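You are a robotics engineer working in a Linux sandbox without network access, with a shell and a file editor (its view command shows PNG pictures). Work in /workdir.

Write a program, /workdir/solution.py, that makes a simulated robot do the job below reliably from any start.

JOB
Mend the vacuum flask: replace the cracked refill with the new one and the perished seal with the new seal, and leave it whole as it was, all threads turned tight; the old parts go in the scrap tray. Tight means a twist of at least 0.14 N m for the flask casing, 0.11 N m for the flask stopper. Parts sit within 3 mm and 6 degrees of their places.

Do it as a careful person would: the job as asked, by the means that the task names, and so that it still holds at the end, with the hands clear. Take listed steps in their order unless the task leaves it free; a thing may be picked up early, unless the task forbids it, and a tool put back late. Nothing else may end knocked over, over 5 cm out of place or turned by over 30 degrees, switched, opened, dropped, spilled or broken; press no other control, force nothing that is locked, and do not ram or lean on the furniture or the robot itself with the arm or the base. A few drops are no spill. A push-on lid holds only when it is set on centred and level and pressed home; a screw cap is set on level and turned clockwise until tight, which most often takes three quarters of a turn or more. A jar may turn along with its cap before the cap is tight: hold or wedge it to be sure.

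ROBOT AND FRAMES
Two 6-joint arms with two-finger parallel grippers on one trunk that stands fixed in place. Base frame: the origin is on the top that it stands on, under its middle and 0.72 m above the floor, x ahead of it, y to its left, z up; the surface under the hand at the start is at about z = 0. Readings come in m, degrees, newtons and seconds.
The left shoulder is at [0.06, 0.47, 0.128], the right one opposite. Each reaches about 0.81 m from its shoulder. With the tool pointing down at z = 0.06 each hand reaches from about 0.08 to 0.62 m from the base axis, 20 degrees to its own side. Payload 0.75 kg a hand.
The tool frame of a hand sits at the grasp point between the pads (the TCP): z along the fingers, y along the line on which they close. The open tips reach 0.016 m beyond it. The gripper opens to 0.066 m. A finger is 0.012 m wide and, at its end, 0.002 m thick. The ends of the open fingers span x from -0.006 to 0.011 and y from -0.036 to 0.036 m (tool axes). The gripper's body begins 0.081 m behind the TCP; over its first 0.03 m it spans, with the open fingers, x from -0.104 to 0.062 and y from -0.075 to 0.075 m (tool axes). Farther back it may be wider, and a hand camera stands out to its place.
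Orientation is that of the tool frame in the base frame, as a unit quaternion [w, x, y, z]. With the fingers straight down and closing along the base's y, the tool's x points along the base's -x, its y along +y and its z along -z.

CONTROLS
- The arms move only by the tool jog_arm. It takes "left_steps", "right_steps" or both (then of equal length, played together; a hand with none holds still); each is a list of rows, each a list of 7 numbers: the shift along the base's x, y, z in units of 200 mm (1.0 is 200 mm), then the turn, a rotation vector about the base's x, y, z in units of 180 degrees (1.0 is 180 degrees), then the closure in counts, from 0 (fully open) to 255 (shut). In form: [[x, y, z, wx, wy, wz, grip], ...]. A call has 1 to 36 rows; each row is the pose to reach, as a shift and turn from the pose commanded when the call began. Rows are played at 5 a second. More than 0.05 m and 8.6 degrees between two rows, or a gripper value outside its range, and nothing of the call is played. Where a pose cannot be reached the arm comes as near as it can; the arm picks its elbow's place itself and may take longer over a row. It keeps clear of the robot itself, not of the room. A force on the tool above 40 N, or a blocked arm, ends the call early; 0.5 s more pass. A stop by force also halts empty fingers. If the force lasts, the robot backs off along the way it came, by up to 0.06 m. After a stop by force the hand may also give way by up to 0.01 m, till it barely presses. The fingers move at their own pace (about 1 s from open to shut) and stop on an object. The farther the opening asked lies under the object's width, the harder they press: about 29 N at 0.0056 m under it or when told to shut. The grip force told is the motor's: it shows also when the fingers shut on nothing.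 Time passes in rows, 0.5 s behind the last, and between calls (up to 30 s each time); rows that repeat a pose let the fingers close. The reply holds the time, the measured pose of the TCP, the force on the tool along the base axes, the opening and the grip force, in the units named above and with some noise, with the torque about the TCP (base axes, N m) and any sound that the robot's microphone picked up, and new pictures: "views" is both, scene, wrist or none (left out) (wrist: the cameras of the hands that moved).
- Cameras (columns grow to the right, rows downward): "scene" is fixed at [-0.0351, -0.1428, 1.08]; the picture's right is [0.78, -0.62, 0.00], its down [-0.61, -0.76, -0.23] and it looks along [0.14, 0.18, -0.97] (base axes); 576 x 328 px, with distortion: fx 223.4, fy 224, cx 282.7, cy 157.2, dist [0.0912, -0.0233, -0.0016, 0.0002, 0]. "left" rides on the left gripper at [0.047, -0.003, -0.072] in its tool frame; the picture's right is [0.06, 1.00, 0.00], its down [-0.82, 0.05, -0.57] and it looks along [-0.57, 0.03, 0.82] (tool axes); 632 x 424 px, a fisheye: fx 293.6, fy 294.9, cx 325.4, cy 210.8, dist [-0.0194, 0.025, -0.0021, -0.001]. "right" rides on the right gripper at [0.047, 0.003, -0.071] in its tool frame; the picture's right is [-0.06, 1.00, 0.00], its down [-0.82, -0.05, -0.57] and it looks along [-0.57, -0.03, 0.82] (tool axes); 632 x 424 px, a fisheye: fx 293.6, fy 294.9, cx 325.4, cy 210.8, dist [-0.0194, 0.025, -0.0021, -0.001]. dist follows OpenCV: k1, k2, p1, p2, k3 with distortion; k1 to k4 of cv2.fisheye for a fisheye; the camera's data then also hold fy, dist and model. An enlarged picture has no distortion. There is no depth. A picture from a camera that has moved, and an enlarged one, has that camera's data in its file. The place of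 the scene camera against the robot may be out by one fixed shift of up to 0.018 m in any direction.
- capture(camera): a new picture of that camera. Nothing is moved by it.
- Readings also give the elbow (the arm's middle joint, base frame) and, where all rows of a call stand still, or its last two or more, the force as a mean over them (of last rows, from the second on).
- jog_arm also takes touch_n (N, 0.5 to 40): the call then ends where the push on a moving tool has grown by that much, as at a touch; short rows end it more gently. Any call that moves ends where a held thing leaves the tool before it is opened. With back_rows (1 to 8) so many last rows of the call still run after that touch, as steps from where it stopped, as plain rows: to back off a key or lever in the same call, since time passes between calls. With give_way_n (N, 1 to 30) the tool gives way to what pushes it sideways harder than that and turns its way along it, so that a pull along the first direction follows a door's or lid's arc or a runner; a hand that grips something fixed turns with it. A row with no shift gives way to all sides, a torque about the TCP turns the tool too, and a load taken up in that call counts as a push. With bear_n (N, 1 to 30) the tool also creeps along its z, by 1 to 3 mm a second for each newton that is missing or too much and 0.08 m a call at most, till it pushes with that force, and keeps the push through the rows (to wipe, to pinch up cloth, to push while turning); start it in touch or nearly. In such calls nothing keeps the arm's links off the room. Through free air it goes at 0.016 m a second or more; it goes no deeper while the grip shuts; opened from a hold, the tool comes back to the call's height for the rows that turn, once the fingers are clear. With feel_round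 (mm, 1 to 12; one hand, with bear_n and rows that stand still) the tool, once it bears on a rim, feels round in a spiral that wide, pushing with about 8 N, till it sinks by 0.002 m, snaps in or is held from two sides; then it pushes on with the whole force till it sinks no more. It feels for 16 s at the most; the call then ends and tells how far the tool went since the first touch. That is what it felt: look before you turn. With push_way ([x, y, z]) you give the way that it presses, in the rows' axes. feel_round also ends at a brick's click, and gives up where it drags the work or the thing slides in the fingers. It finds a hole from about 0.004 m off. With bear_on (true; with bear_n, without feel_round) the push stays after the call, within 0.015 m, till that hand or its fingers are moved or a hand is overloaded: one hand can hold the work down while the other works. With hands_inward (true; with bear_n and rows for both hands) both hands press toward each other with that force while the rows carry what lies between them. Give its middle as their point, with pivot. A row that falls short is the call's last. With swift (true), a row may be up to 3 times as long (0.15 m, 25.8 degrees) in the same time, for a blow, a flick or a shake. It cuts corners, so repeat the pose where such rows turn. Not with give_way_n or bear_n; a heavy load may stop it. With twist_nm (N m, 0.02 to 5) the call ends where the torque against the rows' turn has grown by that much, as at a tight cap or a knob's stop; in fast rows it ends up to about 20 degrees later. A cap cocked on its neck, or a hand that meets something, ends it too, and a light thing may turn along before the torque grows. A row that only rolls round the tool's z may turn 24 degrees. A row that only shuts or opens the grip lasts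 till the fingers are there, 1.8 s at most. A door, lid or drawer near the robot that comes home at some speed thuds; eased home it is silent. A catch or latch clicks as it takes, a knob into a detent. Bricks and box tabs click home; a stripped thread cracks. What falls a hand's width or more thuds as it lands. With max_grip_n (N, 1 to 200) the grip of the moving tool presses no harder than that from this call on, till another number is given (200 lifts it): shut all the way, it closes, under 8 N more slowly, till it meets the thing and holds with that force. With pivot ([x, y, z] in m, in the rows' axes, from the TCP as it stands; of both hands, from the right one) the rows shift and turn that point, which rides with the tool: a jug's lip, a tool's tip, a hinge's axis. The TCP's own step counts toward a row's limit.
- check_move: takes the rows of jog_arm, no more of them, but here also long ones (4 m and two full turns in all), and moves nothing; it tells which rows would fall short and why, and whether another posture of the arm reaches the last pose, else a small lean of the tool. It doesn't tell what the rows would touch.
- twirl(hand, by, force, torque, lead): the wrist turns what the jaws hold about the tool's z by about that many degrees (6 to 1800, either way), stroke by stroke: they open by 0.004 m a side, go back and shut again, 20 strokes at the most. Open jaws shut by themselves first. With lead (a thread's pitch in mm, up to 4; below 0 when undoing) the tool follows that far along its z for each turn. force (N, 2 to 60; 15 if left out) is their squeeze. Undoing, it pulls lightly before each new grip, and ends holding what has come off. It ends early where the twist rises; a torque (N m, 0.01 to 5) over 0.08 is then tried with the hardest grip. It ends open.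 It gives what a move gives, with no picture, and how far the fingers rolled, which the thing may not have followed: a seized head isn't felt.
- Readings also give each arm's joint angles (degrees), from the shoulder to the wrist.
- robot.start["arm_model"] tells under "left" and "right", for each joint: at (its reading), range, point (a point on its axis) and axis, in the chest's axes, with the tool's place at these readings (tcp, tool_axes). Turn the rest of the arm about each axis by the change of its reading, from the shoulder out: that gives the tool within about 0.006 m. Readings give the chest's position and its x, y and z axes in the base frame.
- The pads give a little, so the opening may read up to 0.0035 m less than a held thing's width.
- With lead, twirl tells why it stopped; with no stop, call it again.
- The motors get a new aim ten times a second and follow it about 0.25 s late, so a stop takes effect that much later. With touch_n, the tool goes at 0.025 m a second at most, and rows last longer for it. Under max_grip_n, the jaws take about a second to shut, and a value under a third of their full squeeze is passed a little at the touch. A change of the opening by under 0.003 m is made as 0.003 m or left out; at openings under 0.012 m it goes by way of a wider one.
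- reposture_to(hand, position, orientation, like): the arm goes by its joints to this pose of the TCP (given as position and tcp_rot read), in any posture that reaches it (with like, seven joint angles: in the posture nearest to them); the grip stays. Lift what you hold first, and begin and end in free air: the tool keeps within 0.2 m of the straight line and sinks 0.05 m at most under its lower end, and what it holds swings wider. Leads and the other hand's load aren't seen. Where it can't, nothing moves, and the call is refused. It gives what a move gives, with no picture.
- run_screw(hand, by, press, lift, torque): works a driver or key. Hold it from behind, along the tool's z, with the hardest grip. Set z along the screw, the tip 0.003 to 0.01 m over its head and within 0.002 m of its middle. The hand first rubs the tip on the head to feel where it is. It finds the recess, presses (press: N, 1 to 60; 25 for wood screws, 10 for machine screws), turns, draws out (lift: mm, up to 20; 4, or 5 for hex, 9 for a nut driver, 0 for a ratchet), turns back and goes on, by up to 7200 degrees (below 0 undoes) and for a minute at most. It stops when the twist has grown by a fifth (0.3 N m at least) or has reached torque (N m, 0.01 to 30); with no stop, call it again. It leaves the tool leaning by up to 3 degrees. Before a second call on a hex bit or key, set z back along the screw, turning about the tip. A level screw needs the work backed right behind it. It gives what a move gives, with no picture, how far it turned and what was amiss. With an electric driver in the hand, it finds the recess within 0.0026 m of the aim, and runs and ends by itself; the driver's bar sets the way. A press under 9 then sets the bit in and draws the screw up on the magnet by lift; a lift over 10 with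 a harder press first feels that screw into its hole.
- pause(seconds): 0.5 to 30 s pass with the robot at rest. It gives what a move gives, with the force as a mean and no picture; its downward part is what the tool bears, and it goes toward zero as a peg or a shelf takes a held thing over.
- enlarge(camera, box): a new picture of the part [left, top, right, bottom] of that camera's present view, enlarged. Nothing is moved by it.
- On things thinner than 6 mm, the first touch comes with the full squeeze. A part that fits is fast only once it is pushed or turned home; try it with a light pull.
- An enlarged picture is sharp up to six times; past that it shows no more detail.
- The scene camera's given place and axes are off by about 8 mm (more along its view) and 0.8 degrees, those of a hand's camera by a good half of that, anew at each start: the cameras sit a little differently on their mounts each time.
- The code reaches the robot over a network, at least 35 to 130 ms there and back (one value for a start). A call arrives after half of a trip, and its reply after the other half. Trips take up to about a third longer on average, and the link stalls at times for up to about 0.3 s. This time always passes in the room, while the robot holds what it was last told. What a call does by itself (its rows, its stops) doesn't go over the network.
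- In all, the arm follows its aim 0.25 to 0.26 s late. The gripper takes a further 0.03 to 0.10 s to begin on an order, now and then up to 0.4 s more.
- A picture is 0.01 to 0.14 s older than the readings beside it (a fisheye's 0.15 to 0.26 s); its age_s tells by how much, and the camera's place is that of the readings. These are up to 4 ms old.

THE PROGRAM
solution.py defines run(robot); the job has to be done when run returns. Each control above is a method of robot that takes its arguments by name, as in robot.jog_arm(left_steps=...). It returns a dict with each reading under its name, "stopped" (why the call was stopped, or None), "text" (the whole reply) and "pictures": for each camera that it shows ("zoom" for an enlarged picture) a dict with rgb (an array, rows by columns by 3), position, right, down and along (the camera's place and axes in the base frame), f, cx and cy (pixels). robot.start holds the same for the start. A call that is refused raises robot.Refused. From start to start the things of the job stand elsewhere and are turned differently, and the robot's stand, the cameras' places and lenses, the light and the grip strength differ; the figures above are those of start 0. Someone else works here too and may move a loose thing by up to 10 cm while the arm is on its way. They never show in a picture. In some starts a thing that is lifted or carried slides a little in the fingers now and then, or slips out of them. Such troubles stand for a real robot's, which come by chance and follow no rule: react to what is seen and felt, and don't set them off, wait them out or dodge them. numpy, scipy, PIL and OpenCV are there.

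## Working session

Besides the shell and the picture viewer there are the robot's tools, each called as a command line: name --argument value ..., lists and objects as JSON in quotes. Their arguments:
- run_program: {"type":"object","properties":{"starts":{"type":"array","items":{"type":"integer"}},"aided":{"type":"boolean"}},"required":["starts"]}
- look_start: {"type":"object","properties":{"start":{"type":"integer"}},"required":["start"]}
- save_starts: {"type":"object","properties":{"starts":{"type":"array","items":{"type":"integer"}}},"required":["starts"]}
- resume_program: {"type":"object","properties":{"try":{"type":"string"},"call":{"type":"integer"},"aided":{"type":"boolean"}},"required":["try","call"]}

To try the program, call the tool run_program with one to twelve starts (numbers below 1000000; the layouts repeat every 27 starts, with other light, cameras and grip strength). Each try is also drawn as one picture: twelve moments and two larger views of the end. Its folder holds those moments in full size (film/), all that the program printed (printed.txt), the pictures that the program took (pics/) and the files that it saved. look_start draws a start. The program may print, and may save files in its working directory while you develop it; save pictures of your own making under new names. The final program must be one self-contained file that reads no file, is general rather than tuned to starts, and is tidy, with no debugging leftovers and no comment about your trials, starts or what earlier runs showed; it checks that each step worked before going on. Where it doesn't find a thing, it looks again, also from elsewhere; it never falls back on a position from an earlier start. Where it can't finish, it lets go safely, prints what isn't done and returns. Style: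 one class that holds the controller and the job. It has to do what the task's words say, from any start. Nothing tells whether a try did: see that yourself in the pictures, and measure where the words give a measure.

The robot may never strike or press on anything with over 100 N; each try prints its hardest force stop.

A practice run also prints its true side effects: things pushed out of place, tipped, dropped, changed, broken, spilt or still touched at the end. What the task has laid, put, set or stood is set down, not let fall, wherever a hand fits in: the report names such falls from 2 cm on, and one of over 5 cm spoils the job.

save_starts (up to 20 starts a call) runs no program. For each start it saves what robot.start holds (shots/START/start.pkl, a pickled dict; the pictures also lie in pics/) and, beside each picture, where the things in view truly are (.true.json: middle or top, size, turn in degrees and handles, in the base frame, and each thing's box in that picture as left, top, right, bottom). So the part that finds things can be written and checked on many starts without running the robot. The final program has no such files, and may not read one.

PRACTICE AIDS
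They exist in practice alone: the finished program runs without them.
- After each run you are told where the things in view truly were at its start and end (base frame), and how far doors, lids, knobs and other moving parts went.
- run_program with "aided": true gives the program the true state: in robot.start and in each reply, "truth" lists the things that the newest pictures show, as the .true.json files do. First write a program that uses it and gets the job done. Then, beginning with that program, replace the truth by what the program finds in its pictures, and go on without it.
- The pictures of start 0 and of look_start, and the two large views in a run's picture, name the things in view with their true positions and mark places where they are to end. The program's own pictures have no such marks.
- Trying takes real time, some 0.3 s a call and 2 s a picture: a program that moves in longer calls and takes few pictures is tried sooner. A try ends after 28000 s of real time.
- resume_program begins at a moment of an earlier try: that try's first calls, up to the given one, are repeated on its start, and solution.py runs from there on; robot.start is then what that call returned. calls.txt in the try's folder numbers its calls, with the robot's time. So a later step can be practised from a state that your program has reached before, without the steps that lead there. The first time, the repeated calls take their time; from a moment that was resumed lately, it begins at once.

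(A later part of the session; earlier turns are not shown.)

```bash
cd /workdir && cat src/d_map.py src/e_ctrl.py
```

```text
# ---- Maps of the table ----

def map_points(height=0.0):
    return grid(*(MAP_CORNER[i] + MAP_CELL * np.arange(MAP_SHAPE[i]) for i in (0, 1)), height)


def on_map(values, points):
    cells = np.rint(np.nan_to_num(points[..., :2] - MAP_CORNER) / MAP_CELL).astype(int)
    cells = np.clip(cells, 0, np.array(MAP_SHAPE) - 1)
    return values[cells[..., 0], cells[..., 1]]


def ring_kernel(inner, outer):
    steps = np.arange(-int(outer / MAP_CELL) - 1, int(outer / MAP_CELL) + 2) * MAP_CELL
    radius = np.hypot(steps, steps[:, None])
    weights = np.clip(np.minimum(radius - inner if inner else 1, outer - radius) / MAP_CELL + 0.5, 0, 1)
    return (weights / weights.sum()).astype(np.float32)


def ring_mean(values, inner, outer):
    return cv2.filter2D(values.astype(np.float32), -1, ring_kernel(inner, outer))


def tone(view, name):
    """One quality of each pixel, judged against the colour of the table."""
    relative = np.log((cv2.GaussianBlur(view.rgb.astype(np.float32), (0, 0), 0.7) + 4) / (view.hand.table_colour + 4))
    light = relative.mean(-1)
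    if name == "table":
        red, green, blue = np.moveaxis(cv2.GaussianBlur(relative - light[..., None], (0, 0), 1.5), -1, 0)
        alike = (blue - red > -0.12) & (np.abs(green) < 0.07) & (light > -0.75) & (light < 0.35)
        return cv2.erode(alike.astype(np.float32), np.ones((3, 3)))
    return {"light": np.clip(light, -1, 0), "pale": np.clip(2 * relative[..., 0], 0, 1),
            "red": np.clip(2 * (relative[..., 0] - relative[..., 1] - 0.5), 0, 1)}[name].astype(np.float32)


def from_above(view, name, height):
    """A tone of the view laid out on the map at some height, and where the view shows that well."""
    points = map_points(height)
    seen = unit(view.eye - points)[..., 2] > (0.25 if name == "red" or height > 0.15 else 0.48)
    seen[seen] = in_sight(view, points[seen])
    return sample(tone(view, name), project(view, points)) * seen, seen


def likeness(views, shape):
    """For each place on the map, how much the views agree that such a part stands there."""
    votes, counts = np.zeros((2, len(shape.marks)) + MAP_SHAPE)
    for view in views:
        layers = {key: from_above(view, *key) for key in {mark[:2] for mark in shape.marks}}
        for k, (name, height, *rings) in enumerate(shape.marks):
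            values, seen = layers[name, height]
            shown = [ring_mean(seen, *ring) for ring in rings]
            more, less = (ring_mean(values, *ring) / (share + 1e-6) for ring, share in zip(rings, shown))
            usable = np.minimum(*shown) > 0.6
            votes[k] += usable * np.clip(more - less, -0.1, 0.6)
            counts[k] += usable
    return (votes / (counts + 2)).min(0)


def peaks(values, count):
    """The places of the highest few hills on a map, the highest first."""
    values, points = values.copy(), map_points()
    for _ in range(count):
        cell = np.unravel_index(values.argmax(), MAP_SHAPE)
        yield points[cell], values[cell]
        values[np.linalg.norm(points - points[cell], axis=-1) < 0.05] = -1


def gap_to_tray(tray, points):
    """The distance of points from the tray's rim in plan; below zero inside it."""
    local = np.abs((points - tray.place) @ about(2, np.radians(tray.bearing)))[..., :2] - TRAY_SIZE / 2
    return np.linalg.norm(np.maximum(local, 0), axis=-1) + np.minimum(local.max(-1), 0)


def find_tray(views, allowed):
    """The rectangle of the tray's size whose rim is dark against the table round it and its own floor."""
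    layers, seen = np.swapaxes([from_above(view, "light", TRAY_RIM - 0.004) for view in views], 0, 1)
    light = (layers.sum(0) / (seen.sum(0) + 0.3)).astype(np.float32)
    steps = np.arange(-64, 65) * MAP_CELL
    offsets, best = grid(steps, steps), Record(merit=-1)
    for bearing in range(-90, 90, 3):
        gap = gap_to_tray(Record(place=np.zeros(3), bearing=bearing), offsets)
        local = offsets @ about(2, np.radians(bearing))
        sides = np.argmax(np.concatenate([local[..., :2], -local[..., :2]], -1) - np.tile(TRAY_SIZE / 2, 2), -1)
        rim, outside, inside = np.abs(gap + 0.003) < 0.004, np.abs(gap - 0.014) < 0.007, np.abs(gap + 0.025) < 0.008
        contrasts = []
        for side in range(4):
            zones = [zone & (sides == side) for zone in (rim, outside, inside)]
            kernel = sum(weight * zone / zone.sum() for weight, zone in zip((-1, 0.6, 0.4), zones))
            contrasts.append(cv2.filter2D(light, -1, kernel.astype(np.float32)))
        merit = (np.mean(contrasts, 0) + np.min(contrasts, 0)) / 2 * allowed
        if merit.max() > best.merit:
            best = Record(place=next(peaks(merit, 1))[0], bearing=bearing, merit=merit.max())
    return best

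Trouble = RuntimeError


class FlaskMender:
    """The controller of both arms, and the job."""

    def __init__(self, robot):
        self.robot = robot
        self.reading = dict(robot.start)
        # What is believed of both arms' errors and of the things' places, and the covariance of that.
        self.belief = np.zeros(24)
        self.doubt = np.diag(np.tile(ERROR_SIZE, 2) ** 2)
        self.belief, self.doubt = np.pad(self.belief, (0, 3 * len(THINGS))), np.pad(self.doubt, (0, 3 * len(THINGS)))
        self.hands = []
        for first, side in ((0, "left"), (12, "right")):
            self.hands.append(Record(
                side=side, slots=np.arange(first, first + 12), errors=self.belief[first:first + 12],
                tips_seen=(FINGERTIPS - CAMERA_AT[side]) @ CAMERA_AXES[side], lens=robot.start["pictures"][side],
                closure=OPEN, load=None, table_colour=None, last_look=np.zeros(6)))
        self.things = []
        for first, (name, shape) in zip(range(24, len(self.belief), 3), THINGS):
            self.things.append(Record(name=name, shape=shape, slots=np.arange(first, first + 3),
                                      place=self.belief[first:first + 3], standing=False))
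        self.flask, self.casing, self.refill, self.seal, self.old_seal, self.foot, self.stack = self.things
        self.overviews = []
        self.worker = self.holder = self.work = None
        self.tray = self.bare = self.clutter = self.off_table = None

    # ---- Readings and the model of the arms ----

    def call(self, control, **arguments):
        reply = getattr(self.robot, control)(**arguments)
        self.reading.update(reply)
        return reply

    def insist(self, reply):
        if reply["stopped"]:
            raise Trouble(reply["stopped"])

    def opening(self, hand):
        return self.reading[hand.side + "_opening"]

    def read_pose(self, hand):
        w, x, y, z = self.reading[hand.side + "_tcp_rot"]
        return np.array(self.reading[hand.side + "_position"]), Rotation.from_quat([x, y, z, w]).as_matrix()

    def joints(self, hand):
        """The joint angles as read, sharpened by the finer reading of the tool's pose."""
        told = np.radians(np.delete(self.reading[hand.side + "_joint angles"], 2))
        sharp = inverse(hand.side, *self.read_pose(hand), told[3])
        return sharp if np.abs(sharp - told).max() < 0.03 else told

    def pose(self, hand, joints=None, errors=None):
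        """Where the pinch point truly is, and the tool's true axes."""
        joints = self.joints(hand) if joints is None else joints
        errors = hand.errors if errors is None else errors
        tcp, axes = forward(hand.side, joints + errors[:6])[:2]
        return tcp + errors[6:9] + axes @ PINCH, axes

    def solve(self, hand, point, axes):
        """The joint readings that truly put the pinch point there; NaN where the arm can't."""
        joints = inverse(hand.side, point - axes @ PINCH - hand.errors[6:9], axes) - hand.errors[:6]
        within = ((joints > JOINT_LOW) & (joints < JOINT_HIGH)).all(-1, keepdims=True)
        return np.where(within, joints, np.nan)

    def camera(self, hand, joints, errors=None):
        errors = hand.errors if errors is None else errors
        point, axes = self.pose(hand, joints, errors)
        camera_axes = axes @ turned(errors[9:]) @ CAMERA_AXES[hand.side]
        return point + axes @ (FINGERTIPS - PINCH) - camera_axes @ hand.tips_seen, camera_axes

    def load_pose(self, hand):
        """The base and the axis of what the hand holds."""
        point, axes = self.pose(hand)
        return point + axes @ hand.load.base, axes @ hand.load.axis

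    def fresh_view(self, hand, picture):
        view = make_view(picture)
        view.hand, view.joints, view.opening, view.load = hand, self.joints(hand), self.opening(hand), hand.load
        return self.place_view(view)

    def place_view(self, view):
        """Gives a view the true place of its camera, and of the fingers, the load and the post in front of it."""
        hand = view.hand
        view.eye, view.axes = self.camera(hand, view.joints)
        point, axes = self.pose(hand, view.joints)
        corners = FINGER + FINGERTIPS - PINCH + [0, view.opening / 2, 0]
        shaft = SHAFT_FOOT + grid([-0.03, 0.03], [-0.03, 0.03]).reshape(-1, 1, 3) + np.outer([0.04, 0.6], SHAFT_WAY)
        solids = [point + (corners * [1, side, 1]) @ axes.T for side in (-1, 1)] + [shaft.reshape(-1, 3)]
        if view.load:
            ring = view.load.base + view.load.shape.radius * toward(np.arange(0, 360, 30))[:, :2] @ across(view.load.axis)
            solids.append(point + np.vstack([ring, ring + view.load.axis * view.load.shape.height]) @ axes.T)
        view.screens = [ConvexHull(solid).equations - [0, 0, 0, 0.0005] for solid in solids]
        return view

    # ---- Plain moves ----

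    def play(self, hand, poses, closure=None, **options):
        """Takes the tool through poses (as read), one to a row."""
        hand.closure = hand.closure if closure is None else closure
        tcp, axes = self.read_pose(hand)
        for first in range(0, len(poses), 36):
            part = poses[first:first + 36]
            rows = [[*((p - tcp) / 0.2).tolist(), *(turn_between(axes, a) / np.pi).tolist(), hand.closure]
                    for p, a in part]
            reply = self.call("jog_arm", **{hand.side + "_steps": rows}, views="none", **options)
            if reply["stopped"]:
                break
            tcp, axes = part[-1]
        return reply

    def nudge(self, hand, shift=(0, 0, 0), turn=(0, 0, 0), step=0.02, hold=0, **options):
        """Shifts and turns the tool along a straight line."""
        tcp, axes = self.read_pose(hand)
        shift, turn = np.array(shift, float), np.array(turn, float)
        count = int(max(np.linalg.norm(shift) / step, np.linalg.norm(turn) / 0.12)) + 1
        poses = [(tcp + shift * k / count, turned(turn * k / count) @ axes) for k in range(1, count + 1)]
        return self.play(hand, poses + poses[-1:] * hold, **options)

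    def way_to(self, hand, point, axes):
        """The shift and turn, as read, that would bring the hand to a true pose."""
        joints = inverse(hand.side, point - axes @ PINCH - hand.errors[6:9], axes, self.joints(hand)[3])
        if np.isnan(joints).any():
            raise Trouble(f"the {hand.side} hand can't reach its aim")
        aim, aim_axes = forward(hand.side, joints - hand.errors[:6])[:2]
        tcp, now = self.read_pose(hand)
        return aim - tcp, turn_between(now, aim_axes)

    def glide(self, hand, point, axes, **options):
        return self.nudge(hand, *self.way_to(hand, point, axes), **options)

    def settle(self, hand, point, axes, within=0.001):
        """Goes to a true pose nearby and works off what the soft joints leave over."""
        for attempt in range(7):
            shift, turn = self.way_to(hand, point, axes)
            if np.linalg.norm(shift * [1, 1, 0.6]) < within and np.linalg.norm(turn) < 10 * within + 0.002:
                return
            gain = 1.0 if attempt == 0 and np.linalg.norm(shift) > 0.008 else 0.7
            self.nudge(hand, gain * shift, gain * turn)

    def grip(self, hand, closure, **options):
        return self.nudge(hand, hold=1, closure=closure, **options)

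    def roll(self, hand, degrees, closure, pace=8, **options):
        """Sets the fingers, then turns the last joint alone: anticlockwise, as seen from the arm, above zero."""
        tcp, axes = self.read_pose(hand)
        angles = np.radians(np.r_[np.linspace(0, degrees, int(abs(degrees) / pace) + 2), degrees])
        return self.play(hand, [(tcp, axes @ about(2, -angle)) for angle in angles], closure, **options)

    # ---- Keeping clear ----

    def balls(self, hand, joints, load=None):
        """Balls (x, y, z, radius) that cover the hand, its load and, last of all, nine for the arm."""
        tcp, axes, elbow, wrist = forward(hand.side, joints + hand.errors[:6])
        finger = FINGER_BALLS + [0, WIDEST / 2, 0, 0]
        local = np.vstack([finger, finger * [1, -1, 1, 1], HAND_BALLS] + ([] if load is None else [load.balls]))
        middles = [tcp[..., None, :] + np.einsum("...ij,kj->...ki", axes, local[:, :3])]
        for start, end, shares in ((wrist, elbow, [0.15, 0.3, 0.45, 0.6, 0.8]), (elbow, SHOULDER[hand.side], [0, 0.2, 0.4, 0.6])):
            middles.append(start[..., None, :] + (end - start)[..., None, :] * np.array(shares)[:, None])
        middles = np.concatenate(middles, -2) + hand.errors[6:9]
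        radii = np.r_[local[:, 3], [0.04] * 5, [0.055] * 4]
        return np.concatenate([middles, np.broadcast_to(radii[:, None], middles.shape[:-1] + (1,))], -1)

    def room_at(self, points, ignore=(), clutter=True):
        """The distance of points from the post, the tray, the job's things and whatever else stands there."""
        gaps = [gap_to_cylinder(points, SHAFT_FOOT, POST_RADIUS, POST_HEIGHT),
                np.linalg.norm(np.cross(points - SHAFT_FOOT, SHAFT_WAY), axis=-1) - SHAFT_RADIUS]
        gaps += [gap_to_cylinder(points, thing.place, thing.shape.radius, thing.place[2] + thing.shape.height)
                 for thing in self.things if thing.standing and thing.name not in [other.name for other in ignore]]
        if self.tray is not None:
            gaps.append(gap_to_prism(gap_to_tray(self.tray, points), points, TRAY_RIM))
        if self.clutter is not None and clutter:
            gaps.append(gap_to_prism(on_map(self.clutter, points), points, CLUTTER_HEIGHT))
        return np.min(gaps, 0)

    def clearance(self, hand, joints, ignore=(), load=None, others=None, table=False):
        """The least gap round the arm in each of these postures; -1 for one that it can't take.

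        others are the balls of the other arm; left out, that arm counts where it now is.
        """
        balls = self.balls(hand, joints, load)
        middles, radii = balls[..., :3], balls[..., 3]
        gaps = self.room_at(middles, ignore)
        for side, shoulder in SHOULDER.items():
            part = slice(0, -9 if side == hand.side else None)
            for radius, height in ((0.105, 0.02), (0.062, 0.17)):
                gaps[..., part] = np.minimum(gaps[..., part], gap_to_cylinder(middles[..., part, :], shoulder, radius, height))
        other = self.hands[hand is self.hands[0]]
        others = self.balls(other, self.joints(other), other.load) if others is None else others
        if len(others):
            apart = cdist(np.nan_to_num(middles).reshape(-1, 3), others[:, :3]) - others[:, 3]
            gaps = np.minimum(gaps, apart.min(1).reshape(gaps.shape))
        if table:
            gaps = np.minimum(gaps, middles[..., 2] + 0.016)
        return np.nan_to_num((gaps - radii).min(-1), nan=-1.0)

    def plan_route(self, hand, goal, ignore=()):
        """Corners (joint angles) of a short, low way to the goal that keeps well clear of everything."""
        start = self.joints(hand)
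        ends, end_axes = self.pose(hand, np.array([start, goal]))
        middle, middle_axes = self.pose(hand, (start + goal) / 2)
        detours = grid(*[[0, -0.06, 0.06, -0.13, 0.13]] * 2).reshape(-1, 3)
        routes = []
        for level in (0, 0.05, 0.1, 0.15, 0.19, 0.23, 0.27, 0.3, 0.33):
            raised = np.vstack([ends, middle + detours])
            raised[:, 2] = np.maximum(raised[:, 2], level)
            corners = self.solve(hand, raised, np.concatenate([end_axes, [middle_axes] * len(detours)]))
            corners[:2] = np.where(np.isnan(corners[:2]), [start, goal], corners[:2])
            routes += [[start, corners[0], via, corners[1], goal]
                       for via in [corners[:2].mean(0), *corners[2:]] if not np.isnan(via).any()]
        routes = np.array(routes)
        legs = np.diff(routes, axis=1)
        postures = routes[:, :-1, None] + legs[:, :, None] * np.linspace(0.05, 1, 12)[:, None]
        gaps = self.clearance(hand, postures, ignore, hand.load, table=True)
        lengths = np.linalg.norm(legs * [1, 1, 1, 0.5, 0.5, 0.2], axis=-1)
        tight = 8 * risk_of(gaps)
        cost = lengths.sum(1) + (tight.mean(2) * (lengths + 0.1)).sum(1) + 0.3 * tight.max((1, 2))
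        heights = self.pose(hand, routes[:, 1:4])[0][..., 2].mean(1)
        # A load travels low, where a slip does least harm; an empty hand passes over whatever may have been moved.
        cost += 8 * heights if hand.load else 60 * np.maximum(0.23 - heights, 0) * max(0, np.linalg.norm((ends[1] - ends[0])[:2]) - 0.06)
        best = cost.argmin()
        return routes[best], gaps[best].min()

    def travel(self, hand, point, axes, ignore=()):
        """Takes the hand through free air to a true pose."""
        goal = self.solve(hand, point, axes)
        if np.isnan(goal).any():
            raise Trouble(f"the {hand.side} hand can't reach its aim")
        corners = self.plan_route(hand, goal, ignore)[0]
        pace = 0.02 if hand.load else 0.04
        postures = [corners[0]]
        for start, end in zip(corners[:-1], corners[1:]):
            tcps, turns = forward(hand.side, np.linspace(start, end, 41))[:2]
            shift = np.linalg.norm(np.diff(tcps, axis=0), axis=1).max()
            turn = max(np.linalg.norm(turn_between(a, b)) for a, b in zip(turns[:-1], turns[1:]))
            count = int(np.ceil(40 * max(shift / pace, turn / 0.13, np.abs(end - start).max() / 40 / 0.15) - 0.02))
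            postures += list(np.linspace(start, end, count + 1)[1:])
        # Rows can't take the wrist through its straight position; the arm crosses that by its joints.
        bent = [posture for posture in postures[1:-1] if abs(posture[4]) > 0.1] + postures[-1:]
        side = postures[0][4] > 0
        for now, stretch in groupby(bent, key=lambda posture: posture[4] > 0):
            poses = [forward(hand.side, posture)[:2] for posture in stretch]
            if now != side:
                self.cross_over(hand, *poses.pop(0))
            if poses:
                self.insist(self.play(hand, poses))
            side = now

    def cross_over(self, hand, tcp, axes):
        x, y, z, w = Rotation.from_matrix(axes).as_quat()
        like = np.insert(np.degrees(inverse(hand.side, tcp, axes)), 2, 0)
        self.insist(self.call("reposture_to", hand=hand.side, position=tcp.tolist(), orientation=[w, x, y, z], like=like.tolist()))

    # ---- Looking ----

    def close_up(self, hand, points, margin=0.012):
        """An enlarged picture round these points."""
        self.call("pause", seconds=0.5)
        lens = self.fresh_view(hand, hand.lens)
        pixels = project(lens, (points[:, None] + margin * np.vstack([np.eye(3), -np.eye(3)])).reshape(-1, 3))
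        size = np.array(lens.rgb.shape[1::-1])
        box = np.r_[np.clip(pixels.min(0), 0, size - 40), np.clip(pixels.max(0), 40, size)]
        picture = self.call("enlarge", camera=hand.side, box=[int(edge) for edge in box])["pictures"]["zoom"]
        return self.fresh_view(hand, picture)

    def find_own_fingers(self, hand):
        """Learns how the camera sits on the hand."""
        view = make_view(self.call("enlarge", camera=hand.side, box=[130, 60, 520, 320])["pictures"]["zoom"])
        view.eye, view.axes = CAMERA_AT[hand.side], CAMERA_AXES[hand.side]
        tips, share = find_fingertips(view, self.opening(hand))
        if share > 0.5:
            hand.tips_seen = (tips - view.eye) @ view.axes
        return share > 0.5

    def put(self, thing, place, spread=0.005):
        """Notes that a thing now stands at about this place."""
        thing.place[:], thing.standing = place, True
        self.doubt[thing.slots] = self.doubt[:, thing.slots] = 0
        self.doubt[thing.slots, thing.slots] = np.array([spread, spread, 0.0003]) ** 2

    def inspect(self, view, thing):
        """Fits an upright thing to a view; if it is there, its place and the arm's errors are corrected by that."""
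        hand, top = view.hand, thing.place + UP * thing.shape.height
        self.place_view(view)
        moved, hand.last_look = np.abs(view.joints - hand.last_look).max(), view.joints
        self.doubt[hand.slots, hand.slots] += ERROR_DRIFT ** 2 * min(1.0, 0.05 + moved)
        effect = np.zeros((6, len(self.belief)))
        effect[:3, thing.slots] = np.eye(3)
        for slot, change in zip(hand.slots, 1e-4 * np.eye(12)):
            eye, axes = self.camera(hand, view.joints, hand.errors + change)
            turn = turn_between(view.axes, axes)
            effect[:, slot] = -1e4 * np.r_[eye - view.eye + np.cross(turn, top - view.eye), turn]
        expected = effect @ self.doubt @ effect.T
        found = match(view, thing.shape, thing.place, UP, expected + loosely(0.001, 0.3))
        self.debug_fit(view, thing, found)
        if found.share < 0.6:
            return False
        miss = np.r_[found.top - top, np.cross(UP, found.axis)[:2]]
        weight = np.linalg.inv((expected + found.doubt * (1 + (4 * (1 - found.share)) ** 4))[:5, :5])
        surprise = miss @ weight @ miss
        self.debug_surprise(surprise)
        if surprise > 25:
            return False
        gain = self.doubt @ effect[:5].T @ weight
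        self.belief += gain @ miss
        self.doubt -= gain @ effect[:5] @ self.doubt
        self.doubt = (self.doubt + self.doubt.T) / 2
        return True

    def shows(self, view, thing):
        """How much of a thing's outline lies free in a view."""
        points = outline(Record(**{**vars(view), "screens": []}), thing.shape, thing.place, UP)[0]
        ends = thing.place + np.outer([0, thing.shape.height], UP)
        if len(points) < 20 or not in_sight(Record(**{**vars(view), "screens": []}), ends).all():
            return 0.0
        rays = points[:, None] + (view.eye - points)[:, None] * np.linspace(0.02, 0.9, 30)[:, None]
        return float((in_sight(view, points) & (self.room_at(rays, [thing], False).min(1) > 0)).mean())

    def study(self, thing, views):
        """Inspects a thing in those views that show it well; tells in how many it was found."""
        good = [view for view in views if self.shows(view, thing) > 0.7]
        count = sum(self.inspect(view, thing) for view in sorted(good, key=lambda view: unit(view.eye - thing.place)[2]))
        for view in views:
            self.place_view(view)
        return count

    def locate(self, thing, views):
        """Searches the views for a thing: of the likeliest places it takes the one that most views confirm."""
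        thing.standing = False
        points = map_points(0.01)
        allowed = (self.room_at(points) > 0.5 * thing.shape.radius) & (ring_mean(self.bare, 0.035, 0.06) > 0.4)
        reach = np.min([np.linalg.norm((points - shoulder)[..., :2], axis=-1) for shoulder in SHOULDER.values()], 0)
        allowed &= (reach > 0.11) & (reach < 0.6)
        before, best = (self.belief.copy(), self.doubt.copy()), (0, None, None)
        for place, merit in peaks(likeness(views, thing.shape) * allowed, 3):
            self.debug_peak(thing, place, merit)
            if merit > 0.06:
                self.put(thing, place, 0.004 if self.flask.standing else 0.02)
                best = max(best, (merit * self.study(thing, views), self.belief.copy(), self.doubt.copy()), key=lambda tried: tried[0])
                self.belief[:], self.doubt[:] = before
        thing.standing = best[0] > 0
        if thing.standing:
            self.belief[:], self.doubt[:] = best[1:]
        for view in views:
            self.place_view(view)
        return thing.standing

    def map_bare_table(self):
        bare = sum(from_above(view, "table", 0.0)[0] > 0.5 for view in self.overviews) > 0
        patches = cv2.connectedComponents((ring_mean(bare, 0, 0.012) > 0.9).astype(np.uint8))[1]
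        self.bare = ring_mean(patches == 1 + np.bincount(patches.ravel(), minlength=2)[1:].argmax(), 0, 0.012) > 0.02

    def map_table(self):
        """Maps where the table has been seen bare; whatever else stands on it is kept clear of."""
        self.map_bare_table()
        bare = self.bare
        table = np.zeros(MAP_SHAPE, np.uint8)
        cv2.fillConvexPoly(table, cv2.convexHull(cv2.findNonZero(bare.astype(np.uint8))), 1)
        self.off_table = MAP_CELL * cv2.distanceTransform(table, cv2.DIST_L2, 5)
        self.tray = self.clutter = None
        self.tray = find_tray(self.overviews, self.off_table > 0.05)
        points = map_points()
        known = self.room_at(points) < 0.02
        for shoulder in SHOULDER.values():
            known |= (np.abs(points - shoulder + [0.04, 0, 0])[..., :2] < [0.16, 0.125]).all(-1)
        unknown = (self.off_table > 0) & ~bare & ~known
        unknown = ring_mean(ring_mean(unknown, 0, 0.032) > 0.97, 0, 0.045) * unknown > 0.01
        self.clutter = MAP_CELL * cv2.distanceTransform((~unknown).astype(np.uint8), cv2.DIST_L2, 5)

    def take_stock(self):
        """Finds everything in the overviews taken so far."""
        middle = grid(np.arange(0, 0.25, 0.01), np.arange(-0.35, 0.35, 0.01))
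        for hand in self.hands:
            hand.table_colour = np.median(np.vstack([sample(view.rgb, project(view, middle))[in_sight(view, middle)]
                                                     for view in self.overviews if view.hand is hand]), 0)
        self.map_bare_table()
        self.locate(self.flask, self.overviews)
        self.map_table()
        self.locate(self.seal, self.overviews)
        self.locate(self.refill, self.overviews)

    def measure(self, hand, thing):
        """Looks closely at a standing thing; true if it is where it is expected, and its place is then exact."""
        ends = thing.place + np.outer([0, thing.shape.height], UP)
        view = self.close_up(hand, ends, thing.shape.radius + 0.01)
        if self.inspect(view, thing):
            return True
        before = self.belief.copy(), self.doubt.copy()
        self.put(thing, thing.place, 0.008)
        self.doubt[hand.slots, hand.slots] += (0.4 * ERROR_SIZE) ** 2
        if self.inspect(view, thing):
            return True
        self.belief[:], self.doubt[:] = before
        return False

    def sight_load(self, viewer, carrier, heights):
        """Looks at a stretch of a held part to learn how it sits in the fingers; true if it was seen."""
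        shape, (base, axis) = carrier.load.shape, self.load_pose(carrier)
        view = self.close_up(viewer, base + np.outer(heights, axis), shape.radius + 0.008)
        if viewer is carrier:
            view.screens.pop()
        dent = self.pose(carrier)[1][:, 1] * np.sqrt(max(0, 1 - (self.opening(carrier) + 0.0018) / (2 * shape.radius)))
        found = match(view, Record(**{**vars(shape), "dent": dent}), *self.load_pose(carrier), loosely(0.003, 2))
        self.debug_load(view, carrier, found)
        if found.share > 0.55:
            self.hold(carrier, shape, found.base, found.axis)
        return found.share > 0.55

    def overview(self, hand):
        self.call("pause", seconds=0.5)
        view = self.fresh_view(hand, self.call("capture", camera=hand.side)["pictures"][hand.side])
        self.overviews.append(view)
        return view

    def survey(self, hand, stations):
        """Takes pictures from above; stations (x, y, bearing, dip) are given for the left hand."""
        mirror = 1 if hand.side == "left" else -1
        for x, y, bearing, dip in stations:
            self.travel(hand, np.array([x, y * mirror, SAFE_HEIGHT]), attitude(bearing * mirror, dip))
            self.overview(hand)
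```

```bash
cd /workdir && cat src/f_plan.py src/g_skills.py
```

```text
    # ---- Planning ----

    def risk(self, hand, points, axes, **options):
        """The risk of poses: that of their least clearance, and more for awkward postures."""
        joints = self.solve(hand, points, axes)
        near_limit = np.maximum(1 - np.minimum(joints - JOINT_LOW, JOINT_HIGH - joints).min(-1) / 0.1, 0)
        straight_wrist = np.maximum(1 - np.abs(joints[..., 4]) / 0.26, 0)
        risk = risk_of(self.clearance(hand, joints, **options)) + near_limit ** 2 + 10 * straight_wrist ** 2
        return np.nan_to_num(risk, nan=1e6)

    def plan_pick(self, hand, thing, dips=(90,), ignore=(), others=None):
        """The attitude in which the hand best looks at a thing from above and takes it, with its risk."""
        offsets, slopes = np.array([(offset, dip) for dip in dips for offset in
                                    (range(-180, 180, 10) if dip == 90 else range(-30, 31, 10))]).T
        bearings = bearing_of(thing.place - SHOULDER[hand.side]) + offsets
        axes, above = attitude(bearings, slopes), thing.shape.height + HOVER
        places = np.stack([thing.place + height * UP - back * toward(bearings)
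                           for height, back in ((thing.shape.grip, 0), (above, 0), (above, thing.shape.stand_back))])
        risks = self.risk(hand, places, axes, ignore=[thing, *ignore], others=others).max(0)
        best = np.argmin(risks + 4e-4 * np.abs(offsets) + 0.01 * (90 - slopes))
        return Record(axes=axes[best], bearing=bearings[best], dip=slopes[best], risk=risks[best] + 0.01 * (max(dips) - slopes[best]))

    def reach_of(self, hand, points):
        return np.linalg.norm((points - SHOULDER[hand.side])[..., :2], axis=-1)

    def free_spots(self, thing):
        """Places on the table where a thing can stand."""
        spots, radius = map_points()[::6, ::6].reshape(-1, 3), thing.shape.radius
        return spots[(on_map(self.off_table, spots) > radius + 0.015) & (self.room_at(spots + 0.005 * UP, [thing]) > radius + 0.025)]

    def poses_at_work(self, spot, bearing):
        """Per hand, the places of the pinch and the attitudes that the work on a spot takes."""
        holds = [(spot + UP * hold.height + toward(bearing) * (hold.past - back), attitude(bearing, hold.dip))
                 for hold in (FOOT_HOLD, REFILL_HOLD) for back in (0, 0.05)]
        turns = [(spot + UP * height + 0 * toward(bearing), attitude(bearing + 180 + roll))
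                 for height, roll in ((FLASK.grip, -STROKE / 2), (FLASK.grip, STROKE / 2), (FLASK.grip, 0), (LIFTED, 0))]
        return [(hand, *map(np.array, zip(*poses))) for hand, poses in ((self.holder, holds), (self.worker, turns))]

    def waiting_risks(self, work):
        """By name, for the parts that wait on the table: the risk that they are in the way or hard to take in their turn."""
        holder, worker = (self.balls(hand, self.solve(hand, points, axes))
                          for hand, points, axes in self.poses_at_work(work.spot, work.bearing))
        reserved = np.vstack([*holder, *worker])
        waiting = [thing for thing in (self.refill, self.seal, self.casing) if thing.standing]
        return {thing.name: self.plan_pick(self.worker, thing, ignore=waiting[:k], others=holder[0]).risk + risk_of(
                    (gap_to_cylinder(reserved[:, :3], thing.place, thing.shape.radius, thing.shape.height) - reserved[:, 3]).min())
                for k, thing in enumerate(waiting)}

    def choose_work_spot(self):
        """Where the flask is best worked on, and from which bearing the holder comes."""
        start = self.flask.place.copy()
        spots = self.free_spots(self.flask)
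        spots = np.vstack([start, spots[(self.reach_of(self.worker, spots) < 0.45) & (self.reach_of(self.holder, spots) < 0.76)]])
        offsets = np.arange(-37.5, 38, 7.5)
        bearings = bearing_of(spots - SHOULDER[self.holder.side])[:, None] + offsets
        poses = self.poses_at_work(spots[:, None], bearings)
        cleared, as_it_is = (sum(self.risk(*pose, ignore=ignore, others=[]).max(0) for pose in poses)
                             for ignore in (self.things, [self.flask]))
        carrying = np.r_[0, 0.4 * MOVING_RISK + 0.3 * np.linalg.norm(spots[1:] - start, axis=1)]
        cleared += carrying[:, None] + 0.004 * np.abs(offsets)
        least = np.minimum(as_it_is + carrying[:, None] + 0.004 * np.abs(offsets), cleared + MOVING_RISK)
        best = Record(risk=np.inf)
        for k in np.argsort(least.min(1))[:250]:
            if least[k].min() >= best.risk:
                break
            work = Record(spot=spots[k], bearing=bearings[k, least[k].argmin()], risk=cleared[k, least[k].argmin()])
            self.flask.place[:] = work.spot
            risks = self.waiting_risks(work)
            work.risk += sum(min(risks[thing.name], self.moving_risk(thing)) for thing in (self.refill, self.seal))
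            best = min(best, work, key=lambda choice: choice.risk)
        self.flask.place[:] = start
        return best

    def moving_risk(self, thing):
        return MOVING_RISK + self.plan_pick(self.worker, thing, ANY_DIP, others=[]).risk

    def choose_spot(self, hand, thing, near, dip, rate, good=0.0):
        """The nearest free spot for a thing whose risk, for the hand and by the given rating, is about good."""
        spots, before = self.free_spots(thing), (thing.place.copy(), thing.standing)
        spots = spots[self.reach_of(hand, spots) < (0.55 if dip == 90 else 0.7)]
        best, thing.standing = Record(risk=np.inf), True
        for spot in spots[np.argsort(np.linalg.norm(spots - near, axis=1))][:600]:
            thing.place[:] = spot
            plan = self.plan_pick(hand, thing, [dip])
            if plan.risk < best.risk - 0.03:
                plan.risk, plan.spot = plan.risk + rate(), spot
                best = plan if plan.risk < best.risk - 0.03 else best
            if best.risk < good + 0.06:
                break
        thing.place[:], thing.standing = before
        return best

    # ---- Handling ----

    def go_straight(self, hand, point, axes, step=0.02, within=0.001, **options):
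        """A straight way in short stretches, each of which corrects the last one's drift."""
        start = self.pose(hand)[0]
        count = int(np.linalg.norm(point - start) / step) + 1
        for k in range(1, count + 1):
            reply = self.glide(hand, start + (point - start) * k / count, axes, step=step / 3, **options)
            if reply["stopped"]:
                return reply["stopped"]
        if within:
            self.settle(hand, point, axes, within)

    def hold(self, hand, shape, base, axis=UP):
        """Notes that the hand now carries a part whose base is there."""
        point, axes = self.pose(hand)
        heights = np.linspace(min(shape.radius, shape.height / 2), max(shape.height - shape.radius, shape.height / 2), 5)
        middles = (base + np.outer(heights, axis) - point) @ axes + PINCH
        hand.load = Record(shape=shape, base=(base - point) @ axes, axis=axis @ axes,
                           balls=np.column_stack([middles, [shape.radius] * 5]))

    def pinch_for(self, hand, base, axes):
        """Where the pinch has to be for the load's base to be at a place."""
        return base - axes @ hand.load.base

    def close_on(self, hand, width, force):
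        """Shuts the fingers; true if something of that width is between them."""
        self.grip(hand, SHUT if force > 5 else closure_for(width - 0.0035), max_grip_n=force if force > 5 else 200)
        self.show(hand, 'grip')
        return abs(self.opening(hand) - width + 0.0015) < 0.004

    def look_and_reach(self, hand, thing, plan):
        """Brings the open hand over a standing thing and down round it; the plan if that worked."""
        above = UP * (thing.shape.height + HOVER)
        self.travel(hand, thing.place + above + 0.015 * UP - thing.shape.stand_back * toward(plan.bearing), plan.axes)
        if not self.measure(hand, thing):
            return None
        self.settle(hand, thing.place + above, plan.axes, 0.0015)
        if not self.measure(hand, thing):
            return None
        self.settle(hand, thing.place + above, plan.axes)
        self.go_straight(hand, thing.place + UP * thing.shape.grip, plan.axes)
        return plan

    def pick(self, hand, thing, dips=(90,)):
        """Takes a standing thing from above and lifts it a little."""
        plan = self.look_and_reach(hand, thing, self.plan_pick(hand, thing, dips))
        if not plan:
            raise RuntimeError("not there")
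        if not self.close_on(hand, 2 * thing.shape.radius, thing.shape.squeeze):
            raise RuntimeError("no grip")
        self.hold(hand, thing.shape, thing.place)
        thing.standing = False
        self.nudge(hand, UP * 0.022, step=0.008)
        return plan

    def lower(self, hand, point, axes, beyond=0.004, touch=5):
        """Lowers the pinch to a height and a little beyond, or till the load touches."""
        self.settle(hand, point + 0.008 * UP, axes, 0.002)
        return self.glide(hand, point - beyond * UP, axes, step=0.003, touch_n=touch)["stopped"]

    def let_go(self, hand, rise, closure=OPEN):
        self.grip(hand, closure)
        hand.load = None
        point, axes = self.pose(hand)
        self.go_straight(hand, point + UP * rise, axes, step=0.03, within=None)

    def set_down(self, hand, thing, plan):
        """Carries the load to the planned spot and stands it there."""
        point = self.pinch_for(hand, plan.spot, plan.axes)
        self.travel(hand, point + UP * 0.02, plan.axes)
        self.lower(hand, point, plan.axes)
        self.put(thing, self.load_pose(hand)[0] * [1, 1, 0] + UP * plan.spot[2], 0.003)
        self.let_go(hand, thing.shape.height - thing.shape.grip + 0.025)

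    def take_from_side(self, thing, hold, width, force):
        """The holder looks at the thing on the work spot, comes in level and grips it."""
        hand, way = self.holder, toward(self.work.bearing)
        axes = attitude(self.work.bearing, hold.dip)
        self.travel(hand, thing.place + UP * (hold.height + 0.035) - 0.075 * way, axes)
        if not self.measure(hand, thing):
            raise RuntimeError("not there")
        self.settle(hand, thing.place + UP * (hold.height + 0.006) - 0.045 * way, axes, 0.0015)
        if not self.measure(hand, thing):
            raise RuntimeError("not there")
        self.go_straight(hand, thing.place + UP * hold.height + hold.past * way, axes)
        if not self.close_on(hand, width, force):
            raise RuntimeError("no grip")
        self.hold(hand, FOOT if hold is FOOT_HOLD else REFILL, thing.place + UP * hold.base)

    def back_out(self):
        """The holder opens and leaves the way it came."""
        self.grip(self.holder, OPEN)
        self.holder.load = None
        point, axes = self.pose(self.holder)
        self.go_straight(self.holder, point - 0.065 * toward(self.work.bearing) + 0.025 * UP, axes, step=0.03, within=None)

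    def casing_height(self):
        """How high over the base of the held foot the holder's camera shows the red of the casing to begin."""
        base = self.load_pose(self.holder)[0]
        view = self.close_up(self.holder, base + np.outer([0.01, 0.05], UP), 0.035)
        base, heights = self.load_pose(self.holder)[0], np.arange(0.012, 0.05, 0.0001)
        wall = base + CASING.radius * toward(bearing_of(view.eye - base) + np.arange(-30, 31, 3))[:, None] + np.outer(heights, UP)
        red, green, _ = np.moveaxis(sample(view.rgb.astype(np.float32), project(view, wall)), -1, 0)
        redness = np.median(red - green, 0)
        return heights[np.cumsum(max(0.4 * redness.max(), 8) - redness).argmax()]

    def park(self, hand):
        mirror = 1 if hand.side == "left" else -1
        self.travel(hand, np.array([0.22, 0.4 * mirror, SAFE_HEIGHT]), attitude(-90 * mirror))

    # ---- The job ----

    def look_around(self):
        for hand in self.hands:
            point, axes = self.pose(hand)
            if point[2] < SAFE_HEIGHT - 0.03:
                self.glide(hand, np.r_[point[:2], SAFE_HEIGHT - 0.02], axes)
            self.find_own_fingers(hand)
            self.park(hand)
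        for hand in self.hands:
            self.survey(hand, STATIONS)
        self.take_stock()
        self.holder, self.worker = sorted(self.hands, key=lambda hand: self.reach_of(hand, self.tray.place))

    def make_room(self):
        """Stands the flask where both hands can work on it, and the spare parts out of their way."""
        hand, self.work = self.worker, self.choose_work_spot()
        if np.linalg.norm(self.work.spot - self.flask.place) > 0.005:
            dip = self.pick(hand, self.flask, ANY_DIP).dip
            self.flask.place[:] = self.work.spot
            self.set_down(hand, self.flask, Record(**vars(self.plan_pick(hand, self.flask, [dip])), spot=self.work.spot))
        for thing in (self.refill, self.seal):
            if self.waiting_risks(self.work)[thing.name] > self.moving_risk(thing):
                dip = self.pick(hand, thing, ANY_DIP).dip
                self.set_down(hand, thing, self.choose_spot(hand, thing, thing.place.copy(), dip,
                                                            lambda: sum(self.waiting_risks(self.work).values())))
        self.park(hand)

    def grip_flask(self):
        self.take_from_side(self.flask, FOOT_HOLD, 0.062, 200)
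        hand, axes = self.worker, attitude(self.work.bearing + 180)
        above = UP * (FLASK.height + HOVER)
        self.travel(hand, self.flask.place + above + 0.015 * UP + 0.03 * toward(self.work.bearing), axes)
        self.measure(hand, self.flask)
        self.settle(hand, self.flask.place + above, axes, 0.0015)
        self.measure(hand, self.flask)
        self.settle(hand, self.flask.place + above, axes)
        self.go_straight(hand, self.flask.place + UP * FLASK.grip, axes)

    def unscrew(self):
        """Turns the casing off stroke by stroke, till a light pull lifts it from the foot."""
        hand = self.worker
        closed = self.casing_height()
        self.roll(hand, -STROKE / 2, OPEN)
        for count in range(1, 24):
            self.insist(self.roll(hand, STROKE, SHUT, max_grip_n=200))
            if count >= 11:
                self.hold(hand, CASING, self.flask.place + UP * THREAD_START)
                self.nudge(hand, UP * 0.018, step=0.004)
                if self.casing_height() > closed + 0.0105:
                    return
                self.nudge(hand, -UP * 0.018, step=0.004)
                hand.load = None
            self.insist(self.roll(hand, -STROKE, OPEN))
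        raise Trouble("the casing doesn't come off")

    def park_casing(self):
        hand = self.worker
        point, axes = self.pose(hand)
        self.go_straight(hand, self.flask.place + UP * LIFTED, attitude(self.work.bearing + 180 + STROKE / 2), within=None)
        self.flask.standing = False
        self.put(self.stack, self.flask.place, 0.001)
        rate = lambda: sum(self.waiting_risks(self.work).values())
        self.set_down(hand, self.casing, self.choose_spot(hand, self.casing, self.work.spot, 90, rate, rate()))

    def at_work(self, roll=0):
        """The worker's attitude over the work spot, clear of the holder."""
        return attitude(self.work.bearing + 180 + roll)

    def reach_old_seal(self):
        self.back_out()
        self.take_from_side(self.stack, REFILL_HOLD, 2 * REFILL.radius, REFILL.squeeze)
        self.look_and_reach(self.worker, self.stack, Record(axes=self.at_work(), bearing=self.work.bearing + 180))

    def pull_old_seal(self):
        """The holder keeps the old refill down while the worker pulls the seal off its neck."""
        hand = self.worker
        self.grip(hand, closure_for(0.032), max_grip_n=200)
        self.hold(hand, SEAL, self.stack.place + UP * (STACK.grip + 0.002))
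        held = self.pose(self.holder)
        for _ in range(9):
            self.nudge(self.holder, -0.004 * UP)
            self.nudge(hand, 0.005 * UP, step=0.003)
            if self.opening(hand) < 0.034:
                break
        self.grip(hand, closure_for(0.0355))
        self.show(hand)
        self.settle(self.holder, *held, 0.002)
        self.go_straight(hand, self.stack.place + UP * 0.18, self.at_work(), within=None)
        self.sight_load(hand, hand, [0, SEAL.height])

    def step_back(self):
        hand = self.worker
        self.travel(hand, self.stack.place + UP * 0.215 + 0.13 * toward(self.work.bearing), self.at_work())

    def hand_over_old_seal(self):
        hand = self.worker
        rate = lambda: self.plan_pick(self.holder, self.old_seal, ANY_DIP[:3], others=[]).risk
        plan = self.choose_spot(hand, self.old_seal, self.work.spot, 90, rate)
        say(plan.spot, plan.risk)
        self.set_down(hand, self.old_seal, plan)
        self.park(hand)

    def plan_tray(self, aside, turn, dip):
        """The holder's best attitude over a spot so far beside the tray's long axis, about so far turned from it."""
        spot = self.tray.place + aside * toward(self.tray.bearing + 90) + TRAY_FLOOR * UP
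        offsets = np.array([0, 8, -8, 16, -16] * 2)
        axes = attitude(self.tray.bearing + turn + offsets + np.repeat([0, 180], 5), dip)
        risks = self.risk(self.holder, spot + 0.05 * UP + np.zeros((10, 3)), axes, others=[]) + 0.01 * np.abs(offsets)
        return Record(spot=spot, axes=axes[risks.argmin()], risk=risks.min())

    def lay_in_tray(self, plan):
        hand = self.holder
        shape, axis = hand.load.shape, plan.axes @ hand.load.axis
        middle = plan.spot + UP * (shape.height / 2 * abs(axis[2]) + shape.radius * np.hypot(*axis[:2]))
        point = self.pinch_for(hand, middle - axis * shape.height / 2, plan.axes)
        self.travel(hand, point + UP * 0.09, plan.axes)
        self.go_straight(hand, point + UP * 0.01, plan.axes, within=None)
        self.lower(hand, point, plan.axes)
        self.let_go(hand, 0.07, closure_for(2 * shape.radius + 0.012))

    def scrap_refill(self):
        hand = self.holder
        self.tray = find_tray([self.place_view(view) for view in self.overviews if view.hand is hand], self.off_table > 0.05)
        self.work.end = min((1, -1), key=lambda end: self.plan_tray(0.02 * end, 0, 100).risk + self.plan_tray(-0.037 * end, 90, 90).risk)
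        point, axes = self.pose(hand)
        self.go_straight(hand, point + 0.045 * UP, axes, within=None)
        self.stack.standing = False
        self.put(self.foot, self.stack.place, 0.002)
        self.lay_in_tray(self.plan_tray(0.02 * self.work.end, 0, 100))

    def scrap_seal(self):
        self.grip(self.holder, OPEN)
        self.pick(self.holder, self.old_seal, ANY_DIP[:3])
        self.lay_in_tray(self.plan_tray(-0.037 * self.work.end, 90, 90))
        self.grip(self.holder, OPEN)

    def align(self, hand, base, axes, within=0.0006):
        """Brings the load upright with its base at a place, in about this attitude; returns the hand's pose."""
        axes = turned(np.cross(axes @ hand.load.axis, UP)) @ axes
        point = self.pinch_for(hand, base, axes)
        self.settle(hand, point, axes, within)
        return point, axes

    def regrip_foot(self):
        self.take_from_side(self.foot, FOOT_HOLD, 2 * FOOT.radius, 200)
        self.measure(self.holder, self.foot)
        self.hold(self.holder, FOOT, self.foot.place)

    def bring_refill(self):
        hand = self.worker
        self.pick(hand, self.refill)
        self.travel(hand, self.pinch_for(hand, self.foot.place + UP * 0.055, self.at_work()), self.at_work())
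        self.align(hand, self.foot.place + UP * 0.044, self.at_work())
```

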